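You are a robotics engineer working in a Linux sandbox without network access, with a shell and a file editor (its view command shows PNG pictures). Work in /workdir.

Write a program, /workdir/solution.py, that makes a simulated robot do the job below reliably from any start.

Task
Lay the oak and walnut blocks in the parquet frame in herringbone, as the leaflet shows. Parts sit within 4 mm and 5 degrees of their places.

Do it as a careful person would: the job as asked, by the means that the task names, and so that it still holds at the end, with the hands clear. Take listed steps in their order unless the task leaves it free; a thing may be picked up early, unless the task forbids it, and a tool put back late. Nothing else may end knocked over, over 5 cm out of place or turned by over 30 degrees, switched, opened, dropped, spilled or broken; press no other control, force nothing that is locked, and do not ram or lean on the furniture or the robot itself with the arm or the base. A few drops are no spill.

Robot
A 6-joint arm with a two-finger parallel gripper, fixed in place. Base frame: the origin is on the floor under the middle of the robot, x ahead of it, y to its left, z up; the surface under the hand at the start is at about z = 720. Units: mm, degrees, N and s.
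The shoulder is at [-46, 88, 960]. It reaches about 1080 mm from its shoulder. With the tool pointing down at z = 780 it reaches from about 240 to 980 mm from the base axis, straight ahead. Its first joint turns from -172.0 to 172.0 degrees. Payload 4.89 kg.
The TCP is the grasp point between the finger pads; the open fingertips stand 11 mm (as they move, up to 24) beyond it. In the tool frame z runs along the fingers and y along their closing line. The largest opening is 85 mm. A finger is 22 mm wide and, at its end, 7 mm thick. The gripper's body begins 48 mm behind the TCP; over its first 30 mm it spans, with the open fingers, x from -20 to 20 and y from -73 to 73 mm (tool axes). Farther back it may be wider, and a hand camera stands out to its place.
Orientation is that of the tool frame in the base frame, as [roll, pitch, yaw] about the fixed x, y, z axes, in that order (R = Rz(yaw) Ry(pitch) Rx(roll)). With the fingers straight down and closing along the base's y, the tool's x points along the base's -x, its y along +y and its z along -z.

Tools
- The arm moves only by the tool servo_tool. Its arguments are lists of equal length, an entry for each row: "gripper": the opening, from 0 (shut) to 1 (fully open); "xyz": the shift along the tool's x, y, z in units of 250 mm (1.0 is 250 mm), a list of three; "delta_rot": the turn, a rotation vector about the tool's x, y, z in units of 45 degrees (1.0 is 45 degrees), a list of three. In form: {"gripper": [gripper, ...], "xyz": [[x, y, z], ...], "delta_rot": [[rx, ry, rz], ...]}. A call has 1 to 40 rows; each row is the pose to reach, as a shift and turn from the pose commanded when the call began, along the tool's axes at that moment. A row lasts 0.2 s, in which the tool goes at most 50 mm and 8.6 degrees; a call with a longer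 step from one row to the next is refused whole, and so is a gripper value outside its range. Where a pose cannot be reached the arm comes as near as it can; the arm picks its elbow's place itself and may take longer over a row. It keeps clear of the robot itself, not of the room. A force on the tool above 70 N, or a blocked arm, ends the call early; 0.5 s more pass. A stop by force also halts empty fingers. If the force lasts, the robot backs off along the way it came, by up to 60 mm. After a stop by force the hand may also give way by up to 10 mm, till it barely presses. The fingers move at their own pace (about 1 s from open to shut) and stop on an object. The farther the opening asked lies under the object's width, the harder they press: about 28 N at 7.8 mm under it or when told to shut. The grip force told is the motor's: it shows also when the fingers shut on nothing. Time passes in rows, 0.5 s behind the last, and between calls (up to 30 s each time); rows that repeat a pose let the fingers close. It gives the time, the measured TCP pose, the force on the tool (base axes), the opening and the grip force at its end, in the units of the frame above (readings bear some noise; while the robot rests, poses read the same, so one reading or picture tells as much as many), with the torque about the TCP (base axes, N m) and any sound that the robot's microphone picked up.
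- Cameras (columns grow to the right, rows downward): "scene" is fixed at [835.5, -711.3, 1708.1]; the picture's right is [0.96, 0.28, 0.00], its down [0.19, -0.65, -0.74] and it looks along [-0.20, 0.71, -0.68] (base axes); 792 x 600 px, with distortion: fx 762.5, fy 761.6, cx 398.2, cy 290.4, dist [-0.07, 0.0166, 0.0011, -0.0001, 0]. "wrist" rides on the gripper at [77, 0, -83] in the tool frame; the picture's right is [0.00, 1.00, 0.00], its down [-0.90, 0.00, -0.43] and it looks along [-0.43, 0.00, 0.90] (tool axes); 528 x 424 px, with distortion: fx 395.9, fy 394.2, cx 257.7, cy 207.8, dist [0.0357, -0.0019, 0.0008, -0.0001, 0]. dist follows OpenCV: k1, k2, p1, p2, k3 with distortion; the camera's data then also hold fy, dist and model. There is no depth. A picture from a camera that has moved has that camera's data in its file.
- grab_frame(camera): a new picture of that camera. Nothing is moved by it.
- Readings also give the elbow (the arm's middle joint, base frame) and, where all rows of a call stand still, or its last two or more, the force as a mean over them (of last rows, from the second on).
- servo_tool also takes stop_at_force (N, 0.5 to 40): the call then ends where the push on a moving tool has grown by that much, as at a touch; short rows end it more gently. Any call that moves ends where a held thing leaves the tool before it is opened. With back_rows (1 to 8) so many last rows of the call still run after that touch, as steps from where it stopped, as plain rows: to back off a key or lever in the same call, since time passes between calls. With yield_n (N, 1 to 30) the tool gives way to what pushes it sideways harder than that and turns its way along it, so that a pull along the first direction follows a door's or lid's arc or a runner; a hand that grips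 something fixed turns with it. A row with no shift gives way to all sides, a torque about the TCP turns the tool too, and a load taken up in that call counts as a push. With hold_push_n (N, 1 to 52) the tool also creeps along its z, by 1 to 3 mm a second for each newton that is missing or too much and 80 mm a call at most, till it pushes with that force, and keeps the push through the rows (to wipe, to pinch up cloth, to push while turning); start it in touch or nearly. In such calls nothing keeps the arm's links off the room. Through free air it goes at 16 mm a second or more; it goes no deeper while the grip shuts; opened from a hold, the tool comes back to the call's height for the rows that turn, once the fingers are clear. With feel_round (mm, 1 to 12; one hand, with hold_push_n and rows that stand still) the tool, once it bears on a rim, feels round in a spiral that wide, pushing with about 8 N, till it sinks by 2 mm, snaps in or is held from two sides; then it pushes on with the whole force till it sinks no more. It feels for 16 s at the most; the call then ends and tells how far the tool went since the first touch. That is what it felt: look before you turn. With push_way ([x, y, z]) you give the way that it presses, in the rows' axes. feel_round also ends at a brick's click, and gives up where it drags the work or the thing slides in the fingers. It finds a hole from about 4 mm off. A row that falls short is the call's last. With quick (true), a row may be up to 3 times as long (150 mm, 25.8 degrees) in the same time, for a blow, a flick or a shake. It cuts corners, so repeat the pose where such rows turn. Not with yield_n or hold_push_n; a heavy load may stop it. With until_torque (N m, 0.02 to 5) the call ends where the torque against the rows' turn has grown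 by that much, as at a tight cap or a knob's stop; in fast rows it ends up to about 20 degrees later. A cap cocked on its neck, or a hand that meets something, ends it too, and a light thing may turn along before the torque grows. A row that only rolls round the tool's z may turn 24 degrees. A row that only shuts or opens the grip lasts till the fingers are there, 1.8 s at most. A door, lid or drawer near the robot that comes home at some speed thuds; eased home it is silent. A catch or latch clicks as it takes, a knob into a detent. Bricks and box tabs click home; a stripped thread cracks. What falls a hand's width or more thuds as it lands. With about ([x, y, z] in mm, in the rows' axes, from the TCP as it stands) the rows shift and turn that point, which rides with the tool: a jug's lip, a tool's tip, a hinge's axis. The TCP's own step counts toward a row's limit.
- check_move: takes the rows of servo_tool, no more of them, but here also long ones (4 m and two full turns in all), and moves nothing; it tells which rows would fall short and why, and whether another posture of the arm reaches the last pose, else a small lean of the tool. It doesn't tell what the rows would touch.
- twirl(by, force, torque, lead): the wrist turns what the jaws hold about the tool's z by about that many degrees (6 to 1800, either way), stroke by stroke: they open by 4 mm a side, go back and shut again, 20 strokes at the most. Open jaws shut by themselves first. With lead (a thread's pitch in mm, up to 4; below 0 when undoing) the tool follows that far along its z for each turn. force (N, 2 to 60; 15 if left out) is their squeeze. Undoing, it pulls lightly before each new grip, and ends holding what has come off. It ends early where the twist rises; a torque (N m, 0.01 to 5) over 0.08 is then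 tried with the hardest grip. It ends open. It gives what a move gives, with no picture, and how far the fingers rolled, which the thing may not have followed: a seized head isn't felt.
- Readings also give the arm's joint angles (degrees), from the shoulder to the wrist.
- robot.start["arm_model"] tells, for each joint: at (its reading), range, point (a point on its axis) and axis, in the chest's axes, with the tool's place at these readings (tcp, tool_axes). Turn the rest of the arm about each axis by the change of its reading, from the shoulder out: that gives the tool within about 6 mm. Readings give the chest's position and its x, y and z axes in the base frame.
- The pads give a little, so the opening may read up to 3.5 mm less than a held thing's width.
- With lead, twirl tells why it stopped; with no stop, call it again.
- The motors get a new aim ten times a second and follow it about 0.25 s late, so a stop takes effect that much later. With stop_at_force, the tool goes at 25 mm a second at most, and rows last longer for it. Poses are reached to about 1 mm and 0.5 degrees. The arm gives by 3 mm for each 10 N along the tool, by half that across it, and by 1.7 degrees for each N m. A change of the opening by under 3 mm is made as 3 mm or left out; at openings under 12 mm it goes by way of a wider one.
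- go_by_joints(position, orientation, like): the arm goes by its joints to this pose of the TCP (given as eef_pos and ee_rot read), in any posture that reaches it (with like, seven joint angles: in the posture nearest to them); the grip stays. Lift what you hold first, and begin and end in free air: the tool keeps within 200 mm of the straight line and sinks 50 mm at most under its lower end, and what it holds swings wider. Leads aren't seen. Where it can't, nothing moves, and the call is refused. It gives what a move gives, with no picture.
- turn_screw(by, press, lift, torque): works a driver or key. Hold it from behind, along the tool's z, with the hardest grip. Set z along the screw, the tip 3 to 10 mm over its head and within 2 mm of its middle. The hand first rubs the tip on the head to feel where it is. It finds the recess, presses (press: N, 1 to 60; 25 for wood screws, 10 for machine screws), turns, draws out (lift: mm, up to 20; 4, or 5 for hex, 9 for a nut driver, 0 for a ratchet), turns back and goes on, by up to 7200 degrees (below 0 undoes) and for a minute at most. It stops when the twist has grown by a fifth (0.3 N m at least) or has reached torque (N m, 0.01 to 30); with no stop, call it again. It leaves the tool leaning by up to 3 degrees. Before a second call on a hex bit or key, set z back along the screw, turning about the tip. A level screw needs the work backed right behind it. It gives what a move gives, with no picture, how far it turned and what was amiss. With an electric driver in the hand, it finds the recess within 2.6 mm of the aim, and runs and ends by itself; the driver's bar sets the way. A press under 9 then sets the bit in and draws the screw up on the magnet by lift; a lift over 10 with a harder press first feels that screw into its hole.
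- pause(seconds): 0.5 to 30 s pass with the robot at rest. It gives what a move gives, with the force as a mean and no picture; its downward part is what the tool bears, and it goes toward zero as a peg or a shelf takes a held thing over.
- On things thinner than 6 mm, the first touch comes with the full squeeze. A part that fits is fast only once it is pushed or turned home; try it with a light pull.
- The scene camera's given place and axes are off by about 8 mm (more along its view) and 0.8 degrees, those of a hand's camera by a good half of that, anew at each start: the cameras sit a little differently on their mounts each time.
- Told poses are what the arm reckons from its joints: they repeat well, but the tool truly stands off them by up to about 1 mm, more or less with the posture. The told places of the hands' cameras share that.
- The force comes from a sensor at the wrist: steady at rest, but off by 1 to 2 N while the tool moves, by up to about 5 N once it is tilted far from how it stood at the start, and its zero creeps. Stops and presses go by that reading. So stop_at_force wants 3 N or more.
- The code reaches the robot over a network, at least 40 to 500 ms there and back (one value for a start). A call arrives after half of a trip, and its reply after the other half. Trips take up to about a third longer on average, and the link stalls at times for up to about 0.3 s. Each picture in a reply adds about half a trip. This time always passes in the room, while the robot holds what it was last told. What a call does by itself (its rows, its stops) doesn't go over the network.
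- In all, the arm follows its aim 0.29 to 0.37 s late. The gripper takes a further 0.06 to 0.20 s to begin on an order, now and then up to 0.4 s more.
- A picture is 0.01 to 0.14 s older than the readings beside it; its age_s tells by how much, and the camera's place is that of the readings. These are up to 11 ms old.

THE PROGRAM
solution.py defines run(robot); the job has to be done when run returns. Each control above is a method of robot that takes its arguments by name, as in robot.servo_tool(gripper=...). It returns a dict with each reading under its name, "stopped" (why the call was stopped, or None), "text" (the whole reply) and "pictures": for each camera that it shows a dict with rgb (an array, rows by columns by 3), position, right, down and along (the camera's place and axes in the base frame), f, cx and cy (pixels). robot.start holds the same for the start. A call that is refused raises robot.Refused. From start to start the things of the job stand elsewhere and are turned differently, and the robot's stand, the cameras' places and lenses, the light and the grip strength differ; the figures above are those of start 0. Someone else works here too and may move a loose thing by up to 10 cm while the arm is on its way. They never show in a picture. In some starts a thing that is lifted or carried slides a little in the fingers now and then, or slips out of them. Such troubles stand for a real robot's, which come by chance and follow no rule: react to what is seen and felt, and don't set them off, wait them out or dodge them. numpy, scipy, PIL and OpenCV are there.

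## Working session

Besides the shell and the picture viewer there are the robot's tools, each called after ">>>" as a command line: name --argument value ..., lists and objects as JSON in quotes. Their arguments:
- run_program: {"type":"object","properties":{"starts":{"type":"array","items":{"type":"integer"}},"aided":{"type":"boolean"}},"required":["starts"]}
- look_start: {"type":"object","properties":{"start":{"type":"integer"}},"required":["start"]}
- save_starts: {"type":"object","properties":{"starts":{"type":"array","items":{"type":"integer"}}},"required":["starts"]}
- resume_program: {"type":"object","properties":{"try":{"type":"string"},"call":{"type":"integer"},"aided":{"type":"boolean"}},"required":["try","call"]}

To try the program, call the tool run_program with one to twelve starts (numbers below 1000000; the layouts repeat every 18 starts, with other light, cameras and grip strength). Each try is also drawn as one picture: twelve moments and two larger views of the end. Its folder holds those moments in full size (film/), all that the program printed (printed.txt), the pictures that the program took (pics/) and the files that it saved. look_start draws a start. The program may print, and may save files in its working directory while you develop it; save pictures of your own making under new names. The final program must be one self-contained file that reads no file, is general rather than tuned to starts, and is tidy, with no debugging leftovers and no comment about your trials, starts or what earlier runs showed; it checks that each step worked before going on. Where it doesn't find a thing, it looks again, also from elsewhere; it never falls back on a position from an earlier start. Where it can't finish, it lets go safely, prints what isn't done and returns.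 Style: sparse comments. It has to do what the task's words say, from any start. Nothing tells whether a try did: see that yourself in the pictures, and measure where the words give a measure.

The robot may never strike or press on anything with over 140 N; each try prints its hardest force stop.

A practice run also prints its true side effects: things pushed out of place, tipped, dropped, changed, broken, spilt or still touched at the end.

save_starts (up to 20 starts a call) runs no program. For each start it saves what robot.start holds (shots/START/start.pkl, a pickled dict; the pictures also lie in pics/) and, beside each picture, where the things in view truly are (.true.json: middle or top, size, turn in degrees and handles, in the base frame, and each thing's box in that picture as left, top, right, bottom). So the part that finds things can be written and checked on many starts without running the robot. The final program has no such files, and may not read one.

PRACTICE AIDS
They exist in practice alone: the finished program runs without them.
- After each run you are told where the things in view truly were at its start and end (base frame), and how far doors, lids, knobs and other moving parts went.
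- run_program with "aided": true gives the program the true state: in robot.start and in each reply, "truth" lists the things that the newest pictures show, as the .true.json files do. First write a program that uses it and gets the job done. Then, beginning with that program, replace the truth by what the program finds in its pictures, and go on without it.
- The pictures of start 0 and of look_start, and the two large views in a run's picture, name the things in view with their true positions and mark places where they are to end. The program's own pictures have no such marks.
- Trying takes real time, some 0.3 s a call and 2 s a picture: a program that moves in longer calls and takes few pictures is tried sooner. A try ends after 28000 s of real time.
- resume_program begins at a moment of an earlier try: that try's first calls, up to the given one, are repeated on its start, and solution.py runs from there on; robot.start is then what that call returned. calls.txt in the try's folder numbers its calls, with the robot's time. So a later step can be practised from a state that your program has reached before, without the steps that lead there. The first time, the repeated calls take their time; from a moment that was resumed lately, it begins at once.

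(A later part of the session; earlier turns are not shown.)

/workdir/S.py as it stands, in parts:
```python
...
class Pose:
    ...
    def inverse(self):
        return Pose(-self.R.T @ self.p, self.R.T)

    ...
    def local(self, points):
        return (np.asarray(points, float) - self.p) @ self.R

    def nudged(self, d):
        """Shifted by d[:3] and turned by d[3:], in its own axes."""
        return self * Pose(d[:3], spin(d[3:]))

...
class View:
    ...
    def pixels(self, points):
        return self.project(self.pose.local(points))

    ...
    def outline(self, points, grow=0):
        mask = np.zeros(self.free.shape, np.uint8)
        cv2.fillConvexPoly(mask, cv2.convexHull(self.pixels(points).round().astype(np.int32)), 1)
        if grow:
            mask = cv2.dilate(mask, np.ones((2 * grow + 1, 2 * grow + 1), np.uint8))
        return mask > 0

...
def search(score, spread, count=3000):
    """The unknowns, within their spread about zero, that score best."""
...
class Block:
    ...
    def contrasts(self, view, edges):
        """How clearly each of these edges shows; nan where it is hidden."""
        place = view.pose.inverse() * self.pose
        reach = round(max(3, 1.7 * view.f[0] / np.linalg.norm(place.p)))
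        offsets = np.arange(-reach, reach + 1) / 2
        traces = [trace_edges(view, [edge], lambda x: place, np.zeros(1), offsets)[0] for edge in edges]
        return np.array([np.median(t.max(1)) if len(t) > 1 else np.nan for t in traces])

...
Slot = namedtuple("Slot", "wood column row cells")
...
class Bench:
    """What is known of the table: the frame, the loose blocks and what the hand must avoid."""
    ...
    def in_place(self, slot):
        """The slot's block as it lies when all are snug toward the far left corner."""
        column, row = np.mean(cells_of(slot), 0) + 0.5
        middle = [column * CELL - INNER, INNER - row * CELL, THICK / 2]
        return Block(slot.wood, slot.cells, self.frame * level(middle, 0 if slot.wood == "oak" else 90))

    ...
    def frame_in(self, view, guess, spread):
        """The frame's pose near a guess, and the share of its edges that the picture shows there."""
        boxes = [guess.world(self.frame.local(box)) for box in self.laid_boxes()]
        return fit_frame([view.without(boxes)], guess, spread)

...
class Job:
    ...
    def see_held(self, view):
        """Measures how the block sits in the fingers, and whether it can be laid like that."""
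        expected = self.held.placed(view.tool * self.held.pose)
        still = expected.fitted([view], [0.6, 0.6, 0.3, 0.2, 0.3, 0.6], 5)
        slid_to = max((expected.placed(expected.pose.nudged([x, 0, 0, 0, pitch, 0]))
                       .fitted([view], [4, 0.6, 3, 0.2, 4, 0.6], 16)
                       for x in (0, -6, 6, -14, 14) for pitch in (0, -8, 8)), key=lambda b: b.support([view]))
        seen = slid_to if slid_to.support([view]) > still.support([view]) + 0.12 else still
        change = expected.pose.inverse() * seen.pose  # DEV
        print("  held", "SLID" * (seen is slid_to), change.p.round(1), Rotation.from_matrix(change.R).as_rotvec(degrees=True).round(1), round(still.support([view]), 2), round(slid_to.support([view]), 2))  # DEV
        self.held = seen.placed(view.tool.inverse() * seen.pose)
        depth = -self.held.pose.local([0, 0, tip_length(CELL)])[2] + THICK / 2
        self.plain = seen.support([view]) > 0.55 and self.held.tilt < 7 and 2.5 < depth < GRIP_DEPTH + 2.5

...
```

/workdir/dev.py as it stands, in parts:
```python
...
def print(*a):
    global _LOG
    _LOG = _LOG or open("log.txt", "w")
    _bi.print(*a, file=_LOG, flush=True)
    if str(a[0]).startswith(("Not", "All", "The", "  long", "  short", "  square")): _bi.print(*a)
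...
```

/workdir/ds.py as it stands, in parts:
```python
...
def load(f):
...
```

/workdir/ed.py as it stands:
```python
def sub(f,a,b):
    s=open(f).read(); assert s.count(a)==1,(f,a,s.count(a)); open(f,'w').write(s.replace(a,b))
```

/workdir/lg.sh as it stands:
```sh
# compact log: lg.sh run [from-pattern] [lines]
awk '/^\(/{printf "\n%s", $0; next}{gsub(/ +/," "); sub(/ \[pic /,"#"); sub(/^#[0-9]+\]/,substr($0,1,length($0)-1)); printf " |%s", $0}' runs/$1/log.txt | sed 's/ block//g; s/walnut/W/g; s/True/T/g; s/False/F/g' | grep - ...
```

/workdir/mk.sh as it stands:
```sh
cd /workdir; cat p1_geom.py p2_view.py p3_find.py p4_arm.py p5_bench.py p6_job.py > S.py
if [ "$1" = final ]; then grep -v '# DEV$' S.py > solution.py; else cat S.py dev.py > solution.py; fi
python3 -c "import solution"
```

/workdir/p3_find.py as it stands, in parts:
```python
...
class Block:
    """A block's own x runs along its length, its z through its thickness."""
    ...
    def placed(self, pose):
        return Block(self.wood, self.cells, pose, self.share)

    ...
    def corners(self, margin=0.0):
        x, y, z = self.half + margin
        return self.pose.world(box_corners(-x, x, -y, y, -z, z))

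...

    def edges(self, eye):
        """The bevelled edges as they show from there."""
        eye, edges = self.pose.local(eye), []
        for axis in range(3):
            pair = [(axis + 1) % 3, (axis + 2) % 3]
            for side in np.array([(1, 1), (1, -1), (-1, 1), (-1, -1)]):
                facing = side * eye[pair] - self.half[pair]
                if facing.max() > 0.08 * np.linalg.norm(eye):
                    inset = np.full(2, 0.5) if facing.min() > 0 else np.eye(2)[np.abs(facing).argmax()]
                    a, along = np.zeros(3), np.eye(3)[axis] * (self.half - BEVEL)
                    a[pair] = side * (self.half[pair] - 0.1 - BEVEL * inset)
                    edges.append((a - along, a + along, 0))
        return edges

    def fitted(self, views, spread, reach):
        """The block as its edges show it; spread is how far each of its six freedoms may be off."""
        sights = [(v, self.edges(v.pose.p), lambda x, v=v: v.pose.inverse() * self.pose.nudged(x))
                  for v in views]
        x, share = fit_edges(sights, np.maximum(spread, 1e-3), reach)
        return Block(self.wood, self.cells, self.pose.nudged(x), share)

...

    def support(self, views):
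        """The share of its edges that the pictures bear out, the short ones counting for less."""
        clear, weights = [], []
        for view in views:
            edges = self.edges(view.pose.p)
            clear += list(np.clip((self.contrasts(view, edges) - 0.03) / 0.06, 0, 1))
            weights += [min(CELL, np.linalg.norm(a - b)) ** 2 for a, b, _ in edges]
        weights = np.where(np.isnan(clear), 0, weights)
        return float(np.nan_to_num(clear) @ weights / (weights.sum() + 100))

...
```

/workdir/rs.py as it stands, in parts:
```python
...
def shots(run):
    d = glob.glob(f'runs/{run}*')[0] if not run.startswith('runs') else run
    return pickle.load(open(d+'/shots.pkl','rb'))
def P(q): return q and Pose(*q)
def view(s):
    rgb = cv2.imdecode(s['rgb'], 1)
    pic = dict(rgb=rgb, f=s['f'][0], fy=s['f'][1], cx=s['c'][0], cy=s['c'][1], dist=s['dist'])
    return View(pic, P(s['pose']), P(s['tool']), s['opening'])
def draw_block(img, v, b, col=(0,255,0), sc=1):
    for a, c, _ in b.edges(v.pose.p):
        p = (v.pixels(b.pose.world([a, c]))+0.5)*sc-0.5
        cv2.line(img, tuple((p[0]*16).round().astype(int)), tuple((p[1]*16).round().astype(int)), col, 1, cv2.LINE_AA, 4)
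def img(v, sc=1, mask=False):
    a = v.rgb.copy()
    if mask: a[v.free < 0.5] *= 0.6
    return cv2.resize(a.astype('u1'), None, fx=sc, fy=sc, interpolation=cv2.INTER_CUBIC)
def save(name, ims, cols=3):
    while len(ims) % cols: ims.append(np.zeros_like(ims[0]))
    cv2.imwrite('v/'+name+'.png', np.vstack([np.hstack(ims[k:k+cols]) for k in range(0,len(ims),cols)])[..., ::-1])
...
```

View /workdir/v/a.png

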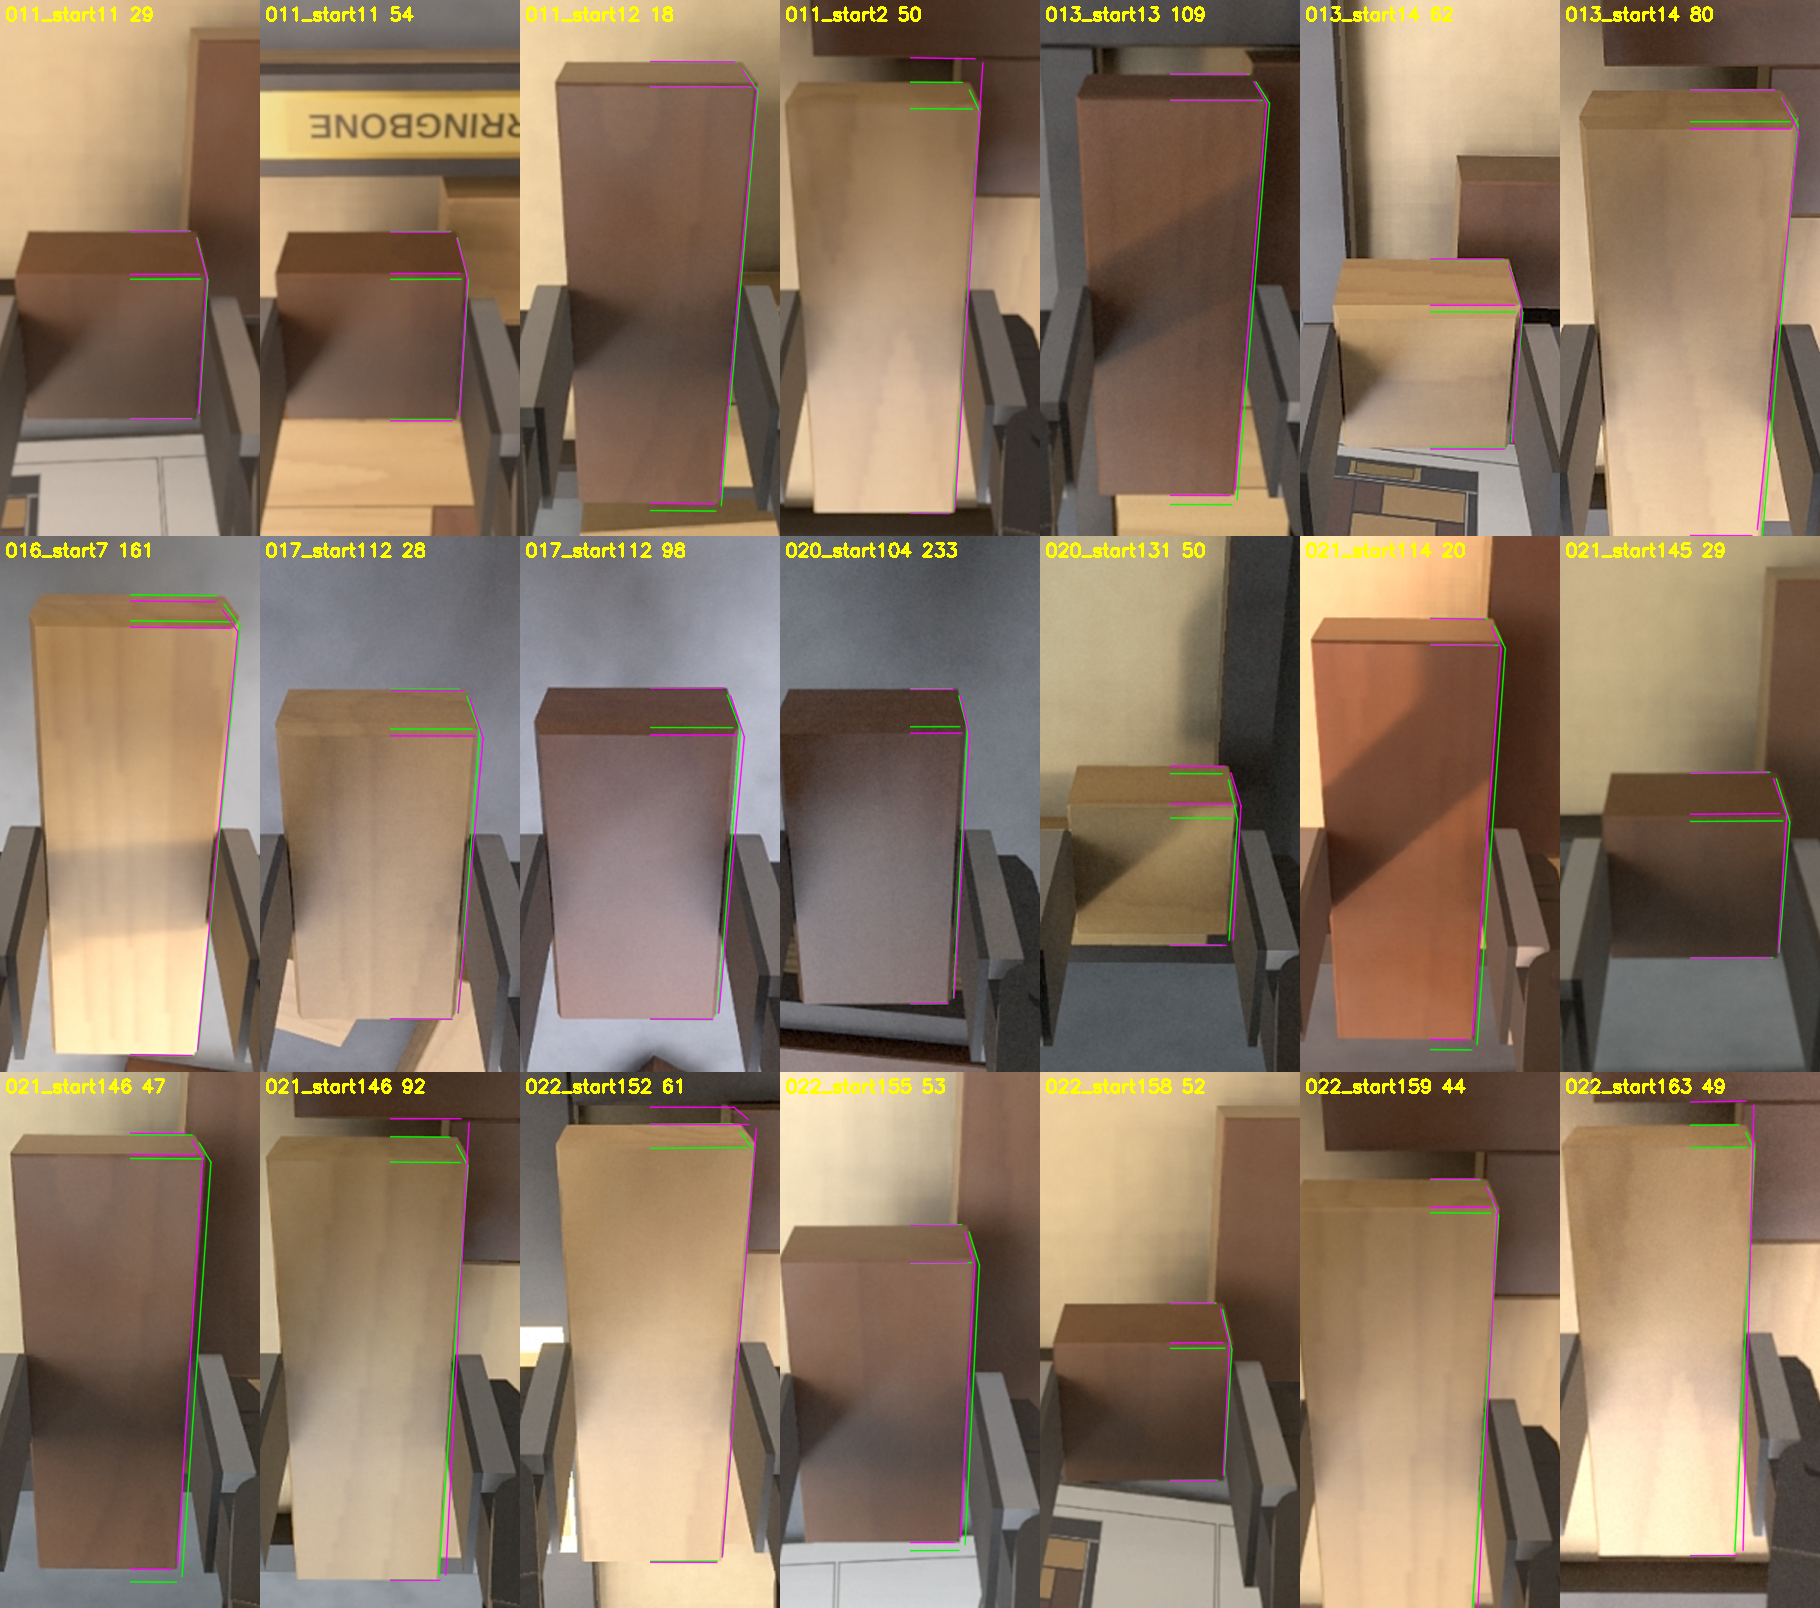

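```bash
cd /workdir && python3 - <<'E'
from ed import sub
sub('p3_find.py','''    def edges(self, eye):
        """The bevelled edges as they show from there."""''','''    def edges(self, eye, inner=True):
        """The bevelled edges as they show from there, with or without those inside its outline."""''')
sub('p3_find.py','''                if facing.max() > 0.08 * np.linalg.norm(eye):
''','''                if facing.max() > 0.08 * np.linalg.norm(eye) and (inner or facing.min() <= 0):
''')
sub('p3_find.py','''    def support(self, views):''','''    def support(self, views, inner=True):''')
sub('p3_find.py','''            edges = self.edges(view.pose.p)
            clear +=''','''            edges = self.edges(view.pose.p, inner)
            clear +=''')
E
bash mk.sh; cat > t26.py <<'E'
from rs import *
import sys
from multiprocessing import Pool
cases=pickle.load(open('held_cases.pkl','rb'))
runs=sorted({c[0] for c in cases})
def job(d):
    S=shots(d); out=[]
    for _,i,was,l in [c for c in cases if c[0]==d]:
        s=S[i]
        if not s['held']: continue
        v=view(s); h=Block(s['held'][0],s['held'][1],v.tool*P(s['held'][2]))
        def merit(b): return b.support([v],False)-0.01*np.linalg.norm(b.corners()-h.corners(),axis=1).max()
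        still = h.fitted([v], [0.6, 0.6, 0.3, 0.2, 0.3, 0.6], 5)
        sl = max((h.placed(h.pose.nudged([x, 0, 0, 0, pitch, 0])).fitted([v], [4, 0.6, 3, 0.2, 4, 0.6], 16) for x in (0, -6, 6, -14, 14) for pitch in (0, -8, 8)), key=merit)
        ch=h.pose.inverse()*sl.pose
        out.append((d[5:],i,was,h.cells,still.support([v],False),sl.support([v],False),merit(still),merit(sl),ch.p,Rotation.from_matrix(ch.R).as_rotvec(degrees=True),still.support([v])))
    return out
with Pool(2) as p: R=sum(p.map(job,runs),[])
pickle.dump(R,open('t26.pkl','wb'))
for r in R:
    if r[2] or r[7]-r[6]>0.03 or r[4]<0.7: print(r[0],r[1],'was' if r[2] else '   ',r[3],np.round(r[4:8],2),round(r[7]-r[6],2),r[8].round(1),r[9].round(1))
E
time python3 t26.py
```

```text
011_start11 23     3 [0.88 0.92 0.87 0.91] 0.04 [ 0.6 -0.4 -0.1] [ 0.  -0.8 -0.3]
011_start11 29 was 1 [0.96 0.96 0.96 0.95] -0.01 [ 0.5  0.2 -0.5] [ 0.  -2.9 -0.3]
011_start11 54 was 1 [0.96 0.96 0.96 0.95] -0.01 [ 0.2  0.1 -0.2] [ 0.  -3.8 -0.1]
011_start12 18 was 3 [0.79 0.98 0.78 0.96] 0.18 [ 0.   0.5 -2.5] [-0.   0.1 -0.2]
011_start12 50     3 [0.9  0.96 0.89 0.95] 0.05 [0.2 0.1 0.6] [-0.1  0.2 -0.6]
011_start2 50 was 3 [0.98 0.98 0.97 0.97] -0.0 [0.7 0.1 0.3] [-0.  -0.1  0. ]
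013_start13 35     1 [0.65 0.65 0.64 0.64] -0.0 [ 0.1  0.4 -0.1] [-0.  -0.4  0.1]
013_start13 109 was 3 [0.78 0.98 0.77 0.95] 0.17 [ 0.1 -0.  -3.3] [0. 0. 0.]
013_start14 26     3 [0.91 0.98 0.9  0.95] 0.05 [-0.1  0.2  1.1] [-0.   1.2 -0.1]
013_start14 62 was 1 [0.96 0.96 0.96 0.95] -0.01 [-0.3  0.1 -0. ] [-0.  -3.8  0.1]
013_start14 80 was 3 [0.98 0.98 0.97 0.96] -0.01 [-0.3  0.1 -1.6] [-0.  -0.1  0. ]
013_start17 80     3 [0.9  0.98 0.89 0.94] 0.05 [-0.5  0.7  1.1] [ 0.  -2.5 -0.3]
013_start17 82     3 [0.91 0.98 0.91 0.94] 0.03 [-0.1  0.1  1.3] [-0.  -2.4  0. ]
016_start7 161 was 3 [0.98 0.98 0.97 0.95] -0.02 [-0.2  0.4 -1.5] [ 0.  -1.4 -0.1]
017_start11 72     2 [0.78 0.98 0.77 0.86] 0.08 [9.4 0.4 1.4] [-0.1 -7.4  1. ]
017_start112 28 was 2 [0.98 0.98 0.97 0.95] -0.02 [ 0.5  0.5 -1.1] [-0.  -2.5  0.4]
017_start112 43     1 [0.89 0.96 0.87 0.94] 0.07 [-0.6 -0.1 -2.4] [-0.  -0.8  0.1]
017_start112 98 was 2 [0.98 0.98 0.97 0.95] -0.02 [ 0.7  0.5 -1.2] [-0.  -2.3  0.4]
020_start104 131     2 [0.78 0.97 0.78 0.86] 0.08 [11.1  0.2  0.3] [0.  0.5 0.2]
020_start104 233 was 2 [0.98 0.98 0.98 0.96] -0.02 [ 0.5  0.3 -1.3] [ 0.  -1.8  0.3]
020_start104 260     3 [0.78 0.98 0.77 0.92] 0.15 [ 4.6  0.2 -1.8] [ 0.  -0.4  0.1]
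020_start104 268     3 [0.8  0.91 0.79 0.85] 0.06 [ 5.   0.1 -0.9] [-0.   1.2  0.1]
020_start131 50 was 1 [0.59 0.96 0.58 0.93] 0.34 [-1.4  0.  -0.7] [ 0.   6.2 -0. ]
021_start114 20 was 3 [0.78 0.98 0.77 0.94] 0.17 [ 0.3 -0.3 -3.7] [-0.   0.  -0.1]
021_start145 29 was 1 [0.96 0.96 0.96 0.95] -0.01 [ 0.2  0.3 -0.2] [-0.  -3.3 -0. ]
021_start146 47 was 3 [0.78 0.98 0.77 0.93] 0.16 [-0.5  0.  -4.5] [ 0.  -0.5  0.3]
021_start146 92 was 3 [0.98 0.98 0.98 0.98] -0.0 [0.  0.2 0.3] [0.  0.  0.1]
021_start148 52     3 [0.91 0.96 0.91 0.94] 0.03 [ 0.7  0.2 -1.5] [-0.  -0.1 -0.1]
022_start152 61 was 3 [0.81 0.81 0.81 0.8 ] -0.0 [-0.1  0.1  0.2] [-0.   0.1  0.2]
022_start155 53 was 2 [0.78 0.98 0.77 0.94] 0.18 [ 0.1 -0.1 -3.4] [ 0.  -0.2  0.2]
022_start158 52 was 1 [0.96 0.96 0.96 0.95] -0.01 [ 0.1 -0.1 -0.2] [ 0.  -3.8  0. ]
022_start158 61 was 3 [0.98 0.98 0.98 0.98] 0.0 [0.3 0.2 0.1] [ 0.  -0.2 -0.2]
022_start158 67 was 3 [0.98 0.98 0.97 0.97] -0.0 [0.5 0.1 0.2] [-0.  0.  0.]
022_start158 73 was 3 [0.98 0.98 0.98 0.98] -0.0 [0.2 0.1 0.3] [-0.   0.1  0. ]
022_start158 79 was 3 [0.98 0.98 0.98 0.97] -0.0 [0.2 0.1 0.2] [-0.   0.1 -0.2]
022_start158 88 was 3 [0.98 0.98 0.98 0.98] -0.0 [ 0.   0.1 -0.1] [-0.   0.1 -0.2]
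022_start159 44 was 3 [0.98 0.98 0.97 0.97] -0.0 [-0.5  0.1 -0.1] [-0.   0.6 -0.3]
022_start163 49 was 3 [0.98 0.98 0.97 0.97] -0.0 [ 0.5 -0.1  0.7] [-0.  -0.3 -0. ]
022_start163 55 was 3 [0.98 0.98 0.97 0.97] -0.0 [ 0.3 -0.1  0.6] [ 0.  -0.  -0.1]
real	2m56.766s
user	5m50.291s
sys	0m0.671s
```

```bash
cd /workdir && python3 - <<'E'
import glob,re,numpy as np
for d in sorted(glob.glob('runs/02[0-2]_*')):
    slot=None;pic=None
    for l in open(d+'/log.txt'):
        if l.startswith('('): slot=l.split(')')[0]
        m=re.search(r'\[pic (\d+)\]',l)
        if m: pic=int(m.group(1))
        if l.startswith('  laid'):
            v=[float(x) for x in re.findall(r'-?\d+\.\d*',l)]
            if np.hypot(*v[:2])>3: print(d[5:],pic,slot,v, 'FIX' if v[3]>max(0.7,v[2]+0.3) else '')
E
```

```text
021_start114 30 ('walnut', 4, 0, 1 [-2.5, -2.4, 0.84, 0.99] 
021_start144 15 ('oak', 0, 1, 1 [2.6, -2.6, 0.73, 0.99] 
021_start145 30 ('walnut', 4, 0, 1 [-5.1, -2.4, 0.49, 0.99] FIX
021_start146 48 ('walnut', 2, 0, 3 [-0.6, -3.3, 0.74, 0.98] 
021_start146 93 ('oak', 2, 3, 3 [3.3, -0.7, 0.82, 0.98] 
021_start148 35 ('walnut', 4, 0, 1 [-3.4, -0.1, 0.8, 0.99] 
022_start152 27 ('walnut', 3, 0, 2 [-0.4, -3.1, 0.81, 0.98] 
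022_start154 15 ('oak', 0, 1, 1 [5.0, -3.2, 0.55, 0.99] FIX
022_start156 15 ('oak', 0, 1, 1 [4.3, -1.0, 0.8, 0.98] 
022_start156 47 ('oak', 2, 3, 3 [-0.3, -3.8, 0.77, 0.98] 
022_start157 43 ('oak', 4, 1, 2 [-0.4, -3.8, 0.73, 0.99] 
022_start158 15 ('oak', 0, 1, 1 [1.4, -3.5, 0.68, 0.99] FIX
022_start158 89 ('oak', 2, 3, 3 [5.7, -1.3, 0.82, 0.98] 
022_start159 12 ('oak', 0, 0, 2 [1.5, -3.0, 0.77, 0.95] 
022_start160 15 ('oak', 0, 1, 1 [1.7, -6.6, 0.66, 0.99] FIX
022_start160 20 ('walnut', 1, 1, 3 [-1.1, -3.1, 0.79, 0.99] 
022_start161 24 ('walnut', 0, 2, 3 [-4.3, -1.3, 0.64, 0.78] 
022_start163 21 ('walnut', 2, 0, 3 [-0.3, -3.2, 0.8, 0.98] 
022_start163 32 ('walnut', 3, 0, 2 [-2.5, -1.9, 0.91, 0.98] 
```

```bash
cd /workdir && cat > t27.py <<'E'
from rs import *
ims=[]
for d,i in (('020_start104',260),('020_start104',268),('020_start104',131),('017_start11',72),('013_start13',35)):
    s=shots('runs/'+d)[i]; v=view(s); b=img(v,1.5)
    h=Block(s['held'][0],s['held'][1],v.tool*P(s['held'][2]))
    def merit(b): return b.support([v],False)-0.01*np.linalg.norm(b.corners()-h.corners(),axis=1).max()
    still = h.fitted([v], [0.6, 0.6, 0.3, 0.2, 0.3, 0.6], 5)
    sl = max((h.placed(h.pose.nudged([x, 0, 0, 0, pitch, 0])).fitted([v], [4, 0.6, 3, 0.2, 4, 0.6], 16) for x in (0, -6, 6, -14, 14) for pitch in (0, -8, 8)), key=merit)
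    b=np.clip(255*(b/255.)**0.7,0,255).astype('u1'); a=b.copy()
    draw_block(b,v,still,(0,255,0),1.5); draw_block(b,v,sl,(255,0,255),1.5)
    o=np.hstack([a[100:,240:400],b[100:,400:560]]).copy()
    cv2.putText(o,f'{d} {i}',(5,20),0,0.6,(255,255,0),2); ims.append(o)
save('b',ims,5)
ims=[]
for d,i in (('022_start160',15),('022_start154',15),('022_start158',15),('022_start156',15),('022_start157',43),('022_start156',47),('022_start158',89),('022_start161',24),('021_start145',30),('022_start163',21)):
    s=shots('runs/'+d)[i]; v=view(s); B=Bench(None); B.frame=P(s['frame']); B.laid=[Slot(*x) for x in s['laid']]
    B.frame=B.frame_in(v,B.frame,(4,4,1.5))[0]
    pl=B.in_place(B.laid[-1]); seen=pl.fitted([v],[5,5,0,0,0,3],14)
    b=img(v,3); b=np.clip(255*(b/255.)**0.7,0,255).astype('u1'); a=b.copy()
    draw_block(b,v,pl,(0,255,0),3); draw_block(b,v,seen,(255,0,255),3)
    c=(v.pixels(pl.pose.p)*3).astype(int); x0=np.clip(c[0]-200,0,1584-400); y0=np.clip(c[1]-170,0,1272-340)
    o=np.vstack([a[y0:y0+340,x0:x0+400],b[y0:y0+340,x0:x0+400]]).copy()
    cv2.putText(o,f'{d} {i}',(5,20),0,0.6,(255,255,0),2); ims.append(o)
    print(d,i,pl.pose.local(seen.pose.p).round(1),pl.contrasts(v,pl.edges(v.pose.p)).round(2),seen.contrasts(v,seen.edges(v.pose.p)).round(2))
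save('a',ims,5)
E
python3 t27.py
```

```text
022_start160 15 [ 1.7 -6.6  0. ] [0.6  0.02 0.05 0.06 1.08 0.11 0.4  0.13 0.25] [0.79 0.39 0.18 0.21 0.91 0.11 0.37 0.39 0.46]
022_start154 15 [ 5.  -3.2 -0. ] [0.78 0.04 0.11 0.01 0.41 0.03 0.24 0.03 0.16] [0.72 0.31 0.19 0.15 1.12 0.19 0.44 0.29 0.7 ]
022_start158 15 [ 1.4 -3.5  0. ] [0.76 0.02 0.08 0.04 1.11 0.12 0.34 0.13 0.41] [0.69 0.29 0.21 0.09 0.81 0.12 0.33 0.25 0.48]
022_start156 15 [ 4.3 -1.   0. ] [0.4  0.24 0.21 0.01 0.37 0.11 0.09 0.03 0.25] [0.34 0.3  0.21 0.09 0.86 0.1  0.39 0.26 0.56]
022_start157 43 [-0.4 -3.8  0. ] [0.77 0.01 0.05 0.41 0.47 0.18 0.21 0.4  0.54] [0.77 0.46 0.22 0.42 0.5  0.17 0.53 0.38 0.47]
022_start156 47 [-0.3 -3.8  0. ] [0.74 0.02 0.2  0.19 0.5  0.06 0.33] [0.71 0.25 0.2  0.16 0.53 0.25 0.37]
022_start158 89 [ 5.7 -1.3  0. ] [0.63 0.12 0.19 0.01 0.37 0.08 0.24] [0.6  0.24 0.2  0.18 0.96 0.25 0.55]
022_start161 24 [-4.3 -1.3  0. ] [0.4  0.11 0.02 0.94 0.02 0.13 0.15 0.06 0.02] [0.39 0.13 0.02 0.57 0.13 0.09 0.03 0.3  0.08]
021_start145 30 [-5.1 -2.4  0. ] [0.5  0.34 0.06 0.04 0.01 0.04 0.32 0.52 0.02] [0.46 0.58 0.32 0.24 0.18 0.41 0.42 0.29 0.57]
022_start163 21 [-0.3 -3.2  0. ] [0.5  0.04 0.3  0.17 0.44 0.48 0.07] [0.71 0.38 0.29 0.18 0.43 0.38 0.55]
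```

View /workdir/v/b.png

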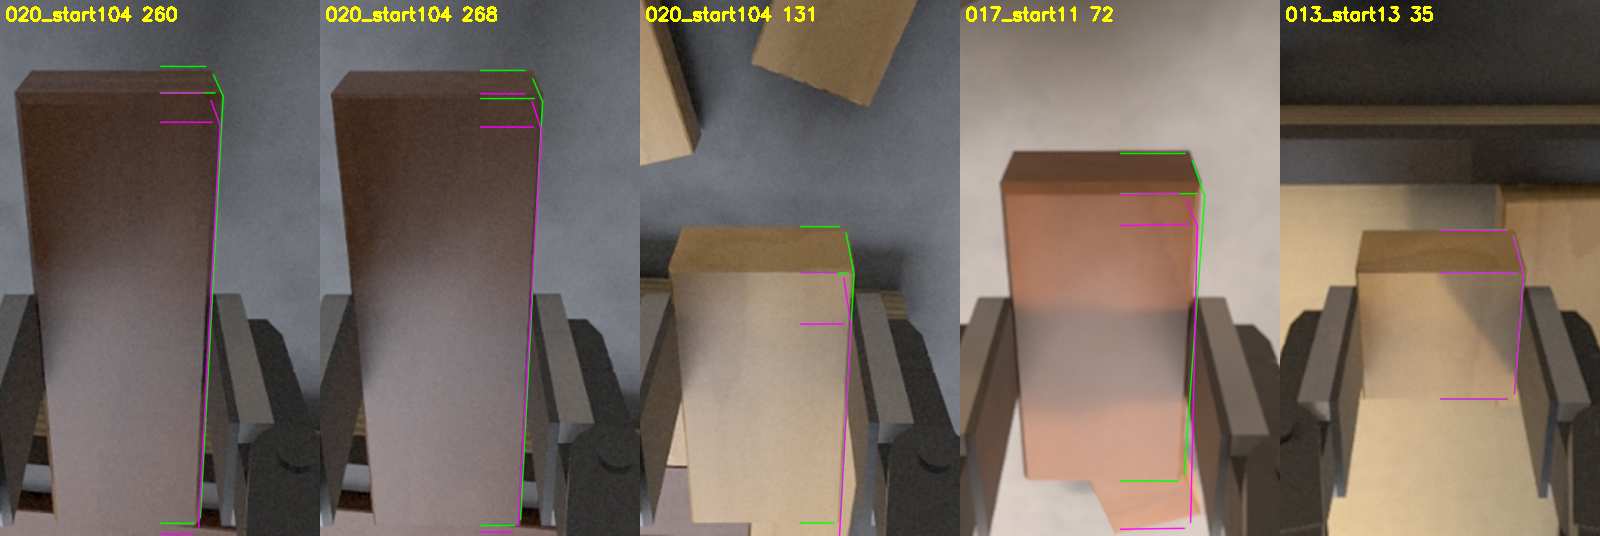

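View /workdir/v/a.png

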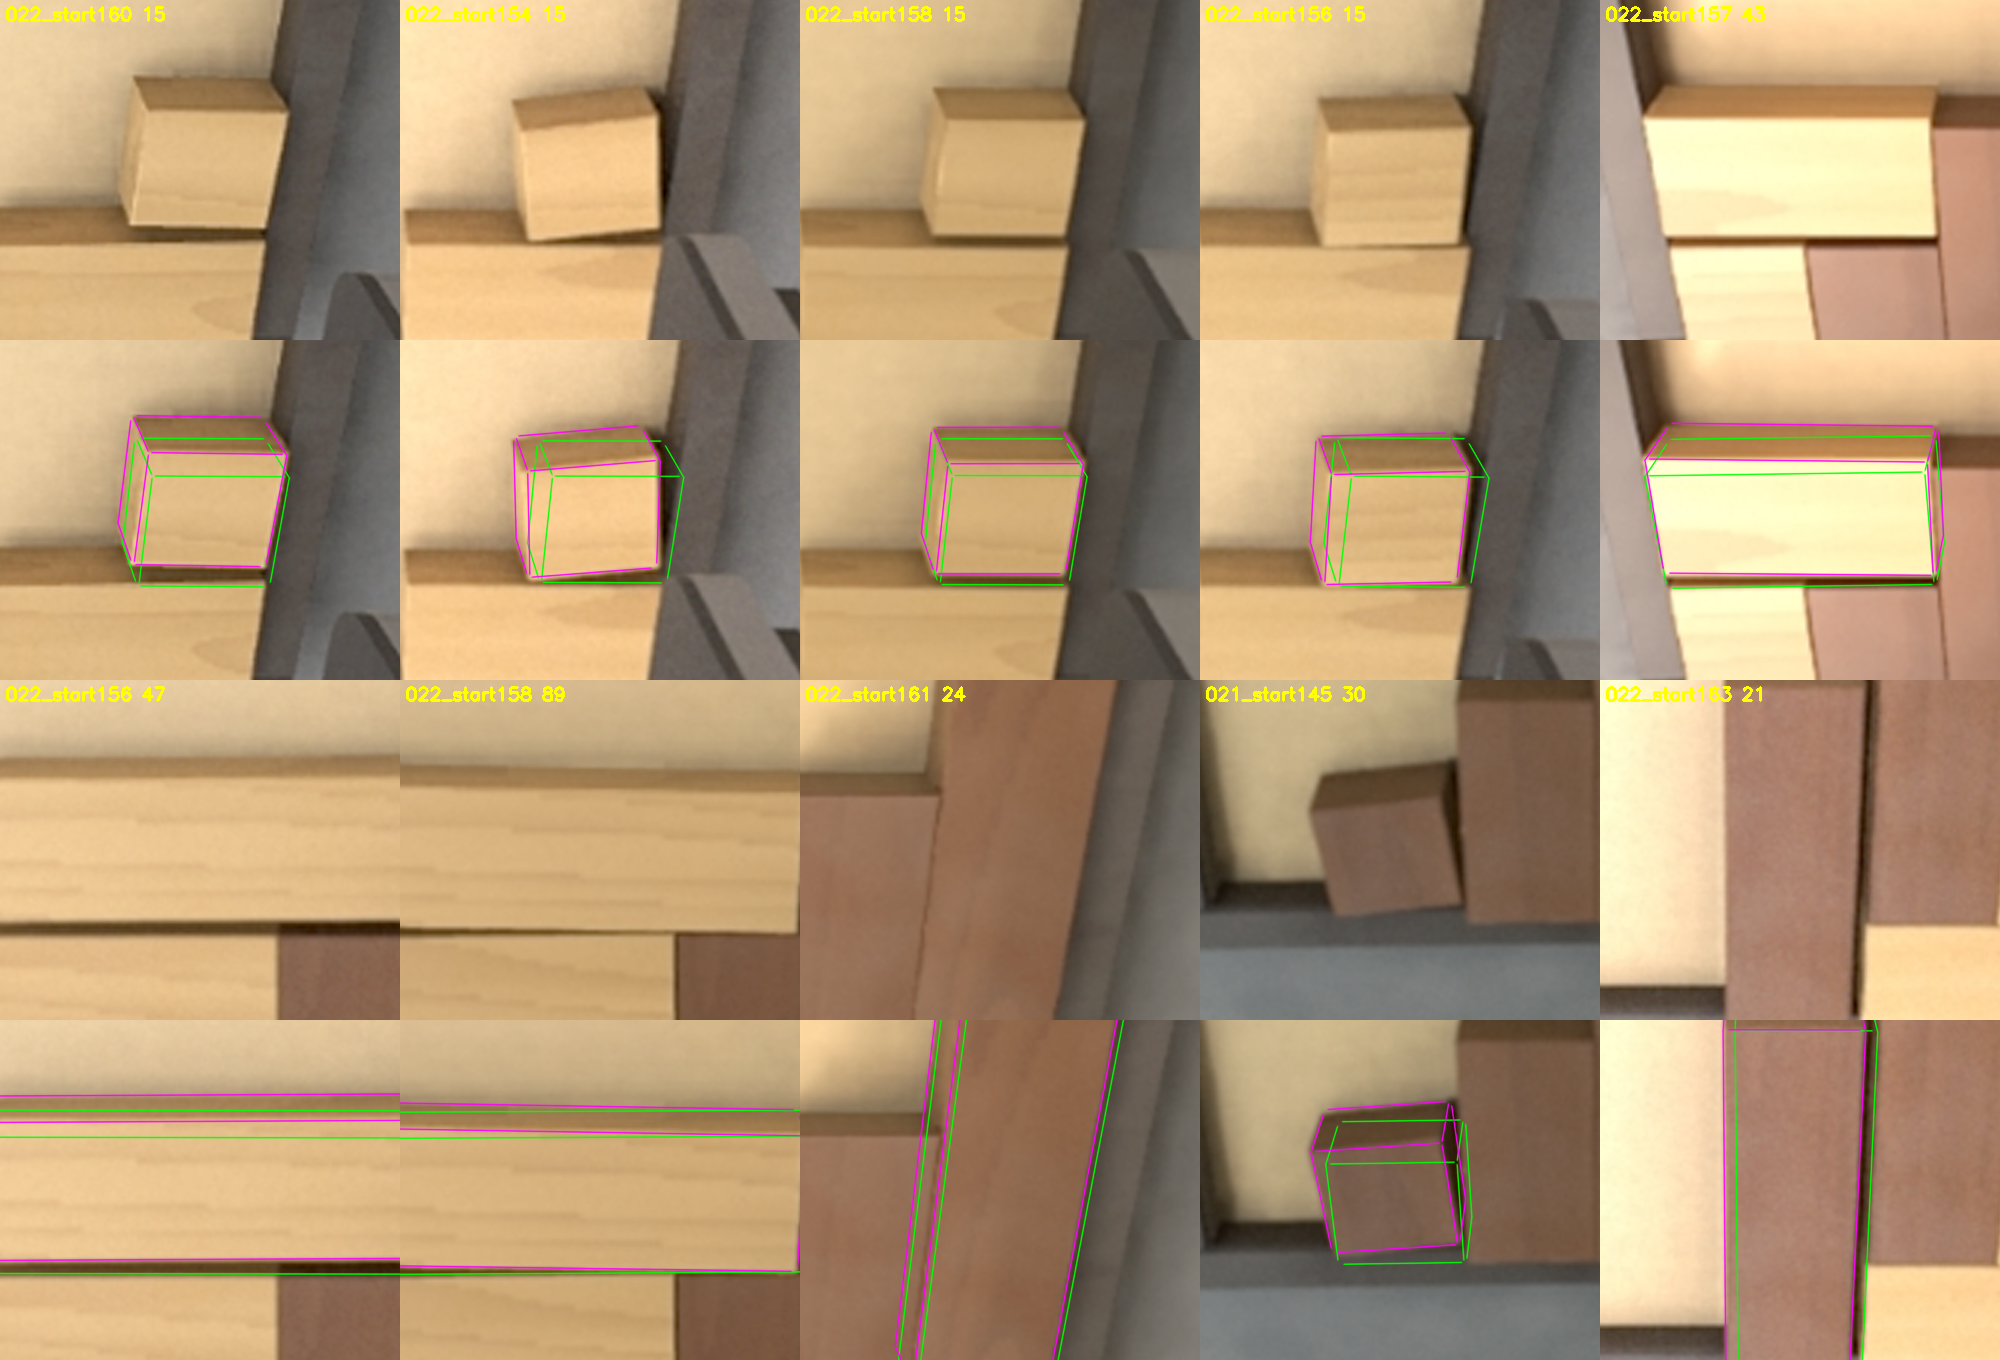

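```bash
cd /workdir && for d in runs/02[12]_*; do n=${d#runs/}; bash lg.sh $n . 999 900 | grep -E "hover.*hover|down touched|put down" | grep -v SLID | cut -c1-420 | sed "s/^/$n /"; done; echo; grep -h "   top" runs/02[12]_*/log.txt | awk '{print $2}' | sort -n | uniq -c
```

```text
021_start114 ('oak', 5, 0, 1) 355.8 |#32 | held [ 0.4 -0.5 0.3] [ 0. -0.2 -0. ] 0.92 0.95 | hover [1.4 0.9] 0.02 0.64 |#33 | frame [-1.3 -1.1] -0.1 0.83 |#34 | held [-1.7 0.3 -0.4] [-0. -0.1 0.1] 0.97 0.97 | hover [1.1 1.1] 0.05 0.63 |! dropped square oak [726. 304. 812.]
021_start114 ('oak', 5, 0, 1) 405.3 | put down [783. 218. 741.] 0
021_start114 ('oak', 5, 0, 1) 479.6 |#49 |#50 |#51 | held [ 0.2 -0.3 0.3] [-0. 0.1 0. ] 0.97 0.97 | underside 0.46 [] | side T 180 | put down [811. 105. 741.] 0 | quarter F 34.8 [-1.91 -0.38 0.81] | set T 1.5 90 [1.5 0.7 2. ] | quarter F 34.8 [-1.59 -0.25 0.54] | set T 2.2 0 [1.6 0.3 1.4]
021_start114 ('oak', 2, 3, 3) 760.0 | put down [458. 486. 741.] 11
021_start146 ('W', 1, 1, 3) 159.8 |#22 |#23 |#24 | held [-0.5 0.2 -0.3] [ 0. -0.8 0.1] 0.98 0.98 | underside 0.52 [] | side T 180 | put down [365. 521. 740.] -1 |! dropped long W [654. 322. 822.]
021_start147 ('W', 2, 0, 3) 262.2 | put down [634. 183. 740.] 0
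021_start147 ('W', 2, 0, 3) 335.1 |#43 |#44 |#45 | held [-0.8 0.5 -0.6] [ 0. -0.5 0.2] 0.98 0.98 | underside 0.66 [] | side T 180 | put down [648. 168. 740.] 0 | quarter F 34.7 [1.3 0.92 2.87] | set T 2.5 90 [-0.7 -0.5 0.6] | quarter F 34.7 [1.43 0.58 3.08] | set T 0.1 0 [-0.5 -1.1 0.9]
021_start147 ('W', 0, 2, 3) 490.6 |#57 |#58 |#59 | held [0.1 0.4 0.1] [-0. -0.2 0. ] 0.98 0.98 | underside -0.63 [] | side F 0 |#60 | held [ 0. -0. -0.] [-0. -0.1 -0.1] 0.98 0.98 | hover [-0.3 -0. ] -0.03 0.59 |#61 | frame [-0.5 -0.1] 0.05 0.91 |#62 | held [ 0. -0. 0.] [-0. -0. 0.] 0.98 0.98 | hover [ 0.4 -0. ] -0.12 0.58 | snug T 0.15 -0.6 [0.6 0.1 0. ] | snug T 0.15 0.0 [ 0.7 -1.3 -0.6] | at [0.7 0.5 7.1] | top -0.2 |#63 | fram
021_start147 ('oak', 3, 2, 3) 738.8 |#77 | held [0.2 0.4 0.2] [-0. -0.1 0. ] 0.98 0.98 | hover [-0.4 1.1] -0.07 0.6 |#78 | frame [-0.2 0.3] 0.03 0.89 |#79 | held [0. 0. 0.1] [-0. -0.1 0. ] 0.98 0.98 | hover [0. 1.4] -0.12 0.7 | snug T 0.15 1.2 [ 1.6 -0.1 -0.4] | snug T 0.15 -0.4 [ 0.6 -0.1 -0.1] | at [-1.2 -0.3 8.7] | top 0.0 |#80 | frame [ 0.6 -1.5] 0.04 0.9 | laid [-0.8 -0.1] 0.98 0.98
021_start147 ('W', 5, 3, 3) 1126.3 | put down [336. 507. 740.] 2
021_start147 ('W', 5, 3, 3) 1165.8 |#120 |#121 |#122 | held [-0.7 0.5 -0.6] [ 0. -0.5 0.2] 0.98 0.98 | underside 0.51 [] | side T 180 | put down [307. 479. 740.] -1 | quarter F 34.7 [1.85 0.86 2.59] | set T 3.0 90 [-0.4 -0.5 -0.1] | quarter F 34.7 [1.26 1.07 2.38] | set T 0.3 0 [-0.9 -0.5 0.4]
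021_start149 ('W', 3, 0, 2) 307.1 | put down [706. 112. 740.] 0
021_start149 ('W', 3, 0, 2) 382.8 |#40 |#41 |#42 | held [0.4 0.6 0.1] [0. 0.2 0.2] 0.98 0.98 | underside 0.5 [] | side T 180 | put down [691. 70. 740.] 0 | quarter F 34.7 [-1.07 0.6 0.4 ] | set T 1.3 90 [-0.5 0.8 2.2] | quarter F 34.7 [-1.29 0.45 0.28] | set T 0.3 0 [-0.8 0.1 2.5]
021_start149 ('oak', 5, 0, 1) 587.0 |#57 | held [-0. -0. 0.2] [-0. -0.4 0. ] 0.97 0.97 | hover [-1.2 0.4] 0.07 0.59 |#58 | frame [-0.1 0.1] -0.05 0.84 |#59 | held [-0.1 0.1 0.1] [-0. -0.2 0.2] 0.97 0.97 | hover [-0.7 0.5] 0.05 0.85 | snug T 0.15 0.8 [ 1.3 -0.1 0. ] | snug T 0.15 -0.3 [ 0.9 -0.9 0. ] | at [-0.8 -0.6 7.8] | top 0.1 |#60 | frame [ 0.6 -0.5] -0.08 0.83 | laid [-0.7 -2.6] 0.84 0.84
022_start155 ('W', 4, 4, 2) 775.9 | put down [480. 508. 740.] 0
022_start157 ('W', 0, 2, 3) 265.7 |#28 | held [-0.1 0. -0.1] [ 0. -0.2 -0.5] 0.98 0.98 | hover [-0.3 -0. ] 0.09 0.6 |#29 | frame [ 0. -0.7] 0.08 0.8 |#30 | held [-0.1 -0. -0.1] [ 0. -0.2 -0. ] 0.98 0.98 | hover [-0.4 -0. ] 0.18 0.84 | snug T 0.15 -0.6 [-0.5 -0.5 -0.8] | snug T 0.15 0.2 [-0.4 -1.3 -1. ] | at [0.9 0.6 7.8] | top -0.1 |#31 | frame [0. 0.3] -0.19 0.84 | laid [ 0.2 -1. ] 0.81 0.81

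      5 -0.4
     14 -0.3
     48 -0.2
     75 -0.1
     80 0.0
     46 0.1
     29 0.2
     10 0.3
      1 0.4
```

```bash
cd /workdir && python3 - <<'E'
from ed import sub
sub('p6_job.py','''        expected = self.held.placed(view.tool * self.held.pose)
        still = expected.fitted([view], [0.6, 0.6, 0.3, 0.2, 0.3, 0.6], 5)
        slid_to = max((expected.placed(expected.pose.nudged([x, 0, 0, 0, pitch, 0]))
                       .fitted([view], [4, 0.6, 3, 0.2, 4, 0.6], 16)
                       for x in (0, -6, 6, -14, 14) for pitch in (0, -8, 8)), key=lambda b: b.support([view]))
        seen = slid_to if slid_to.support([view]) > still.support([view]) + 0.12 else still
''','''        def supports(block):
            return np.array([block.support([view], inner) for inner in (True, False)])

        expected = self.held.placed(view.tool * self.held.pose)
        still = expected.fitted([view], [0.6, 0.6, 0.3, 0.2, 0.3, 0.6], 5)
        guesses = [expected.placed(expected.pose.nudged([x, 0, 0, 0, pitch, 0]))
                   for x in (0, -6, 6, -14, 14) for pitch in (0, -8, 8)]
        slid_to = max((guess.fitted([view], [4, 0.6, 3, 0.2, 4, 0.6], 16) for guess in guesses),
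                      key=lambda b: supports(b).mean() - np.abs(b.corners() - expected.corners()).max() / 100)
        seen = slid_to if (supports(slid_to) > supports(still) + 0.12).all() else still
''')
E
bash mk.sh; cat > t28.py <<'E'
from rs import *
import S as M, types
from multiprocessing import Pool
R=pickle.load(open('t26.pkl','rb'))
sel=[r for r in R if r[2] or r[5]-r[4]>0.05 or r[4]<0.8]
def job(d):
    Sh=shots('runs/'+d)
    for r in sel:
        if r[0]!=d: continue
        s=Sh[r[1]]; v=view(s); j=types.SimpleNamespace(held=Block(s['held'][0],s['held'][1],P(s['held'][2])))
        M.print=lambda *a: a[1] and print(d,r[1],r[2],*a)
        Job.see_held(j,v)
print(len(sel))
with Pool(2) as p: p.map(job,sorted({r[0] for r in sel}))
E
python3 t28.py
```

```text
42
011_start12 18 True   held SLID [ 0.   0.5 -2.5] [-0.   0.1 -0.2] 0.82 0.98
021_start114 20 True   held SLID [ 0.3 -0.3 -3.7] [-0.   0.  -0.1] 0.82 0.98
021_start146 47 True   held SLID [-0.5  0.  -4.5] [ 0.  -0.5  0.3] 0.82 0.98
022_start155 53 True   held SLID [ 0.1 -0.1 -3.4] [ 0.  -0.2  0.2] 0.74 0.9
013_start13 109 True   held SLID [ 0.1 -0.  -3.3] [0. 0. 0.] 0.82 0.98
020_start131 50 True   held SLID [-3.   0.   3.1] [ 0.  -2.8 -0.2] 0.43 0.97
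```

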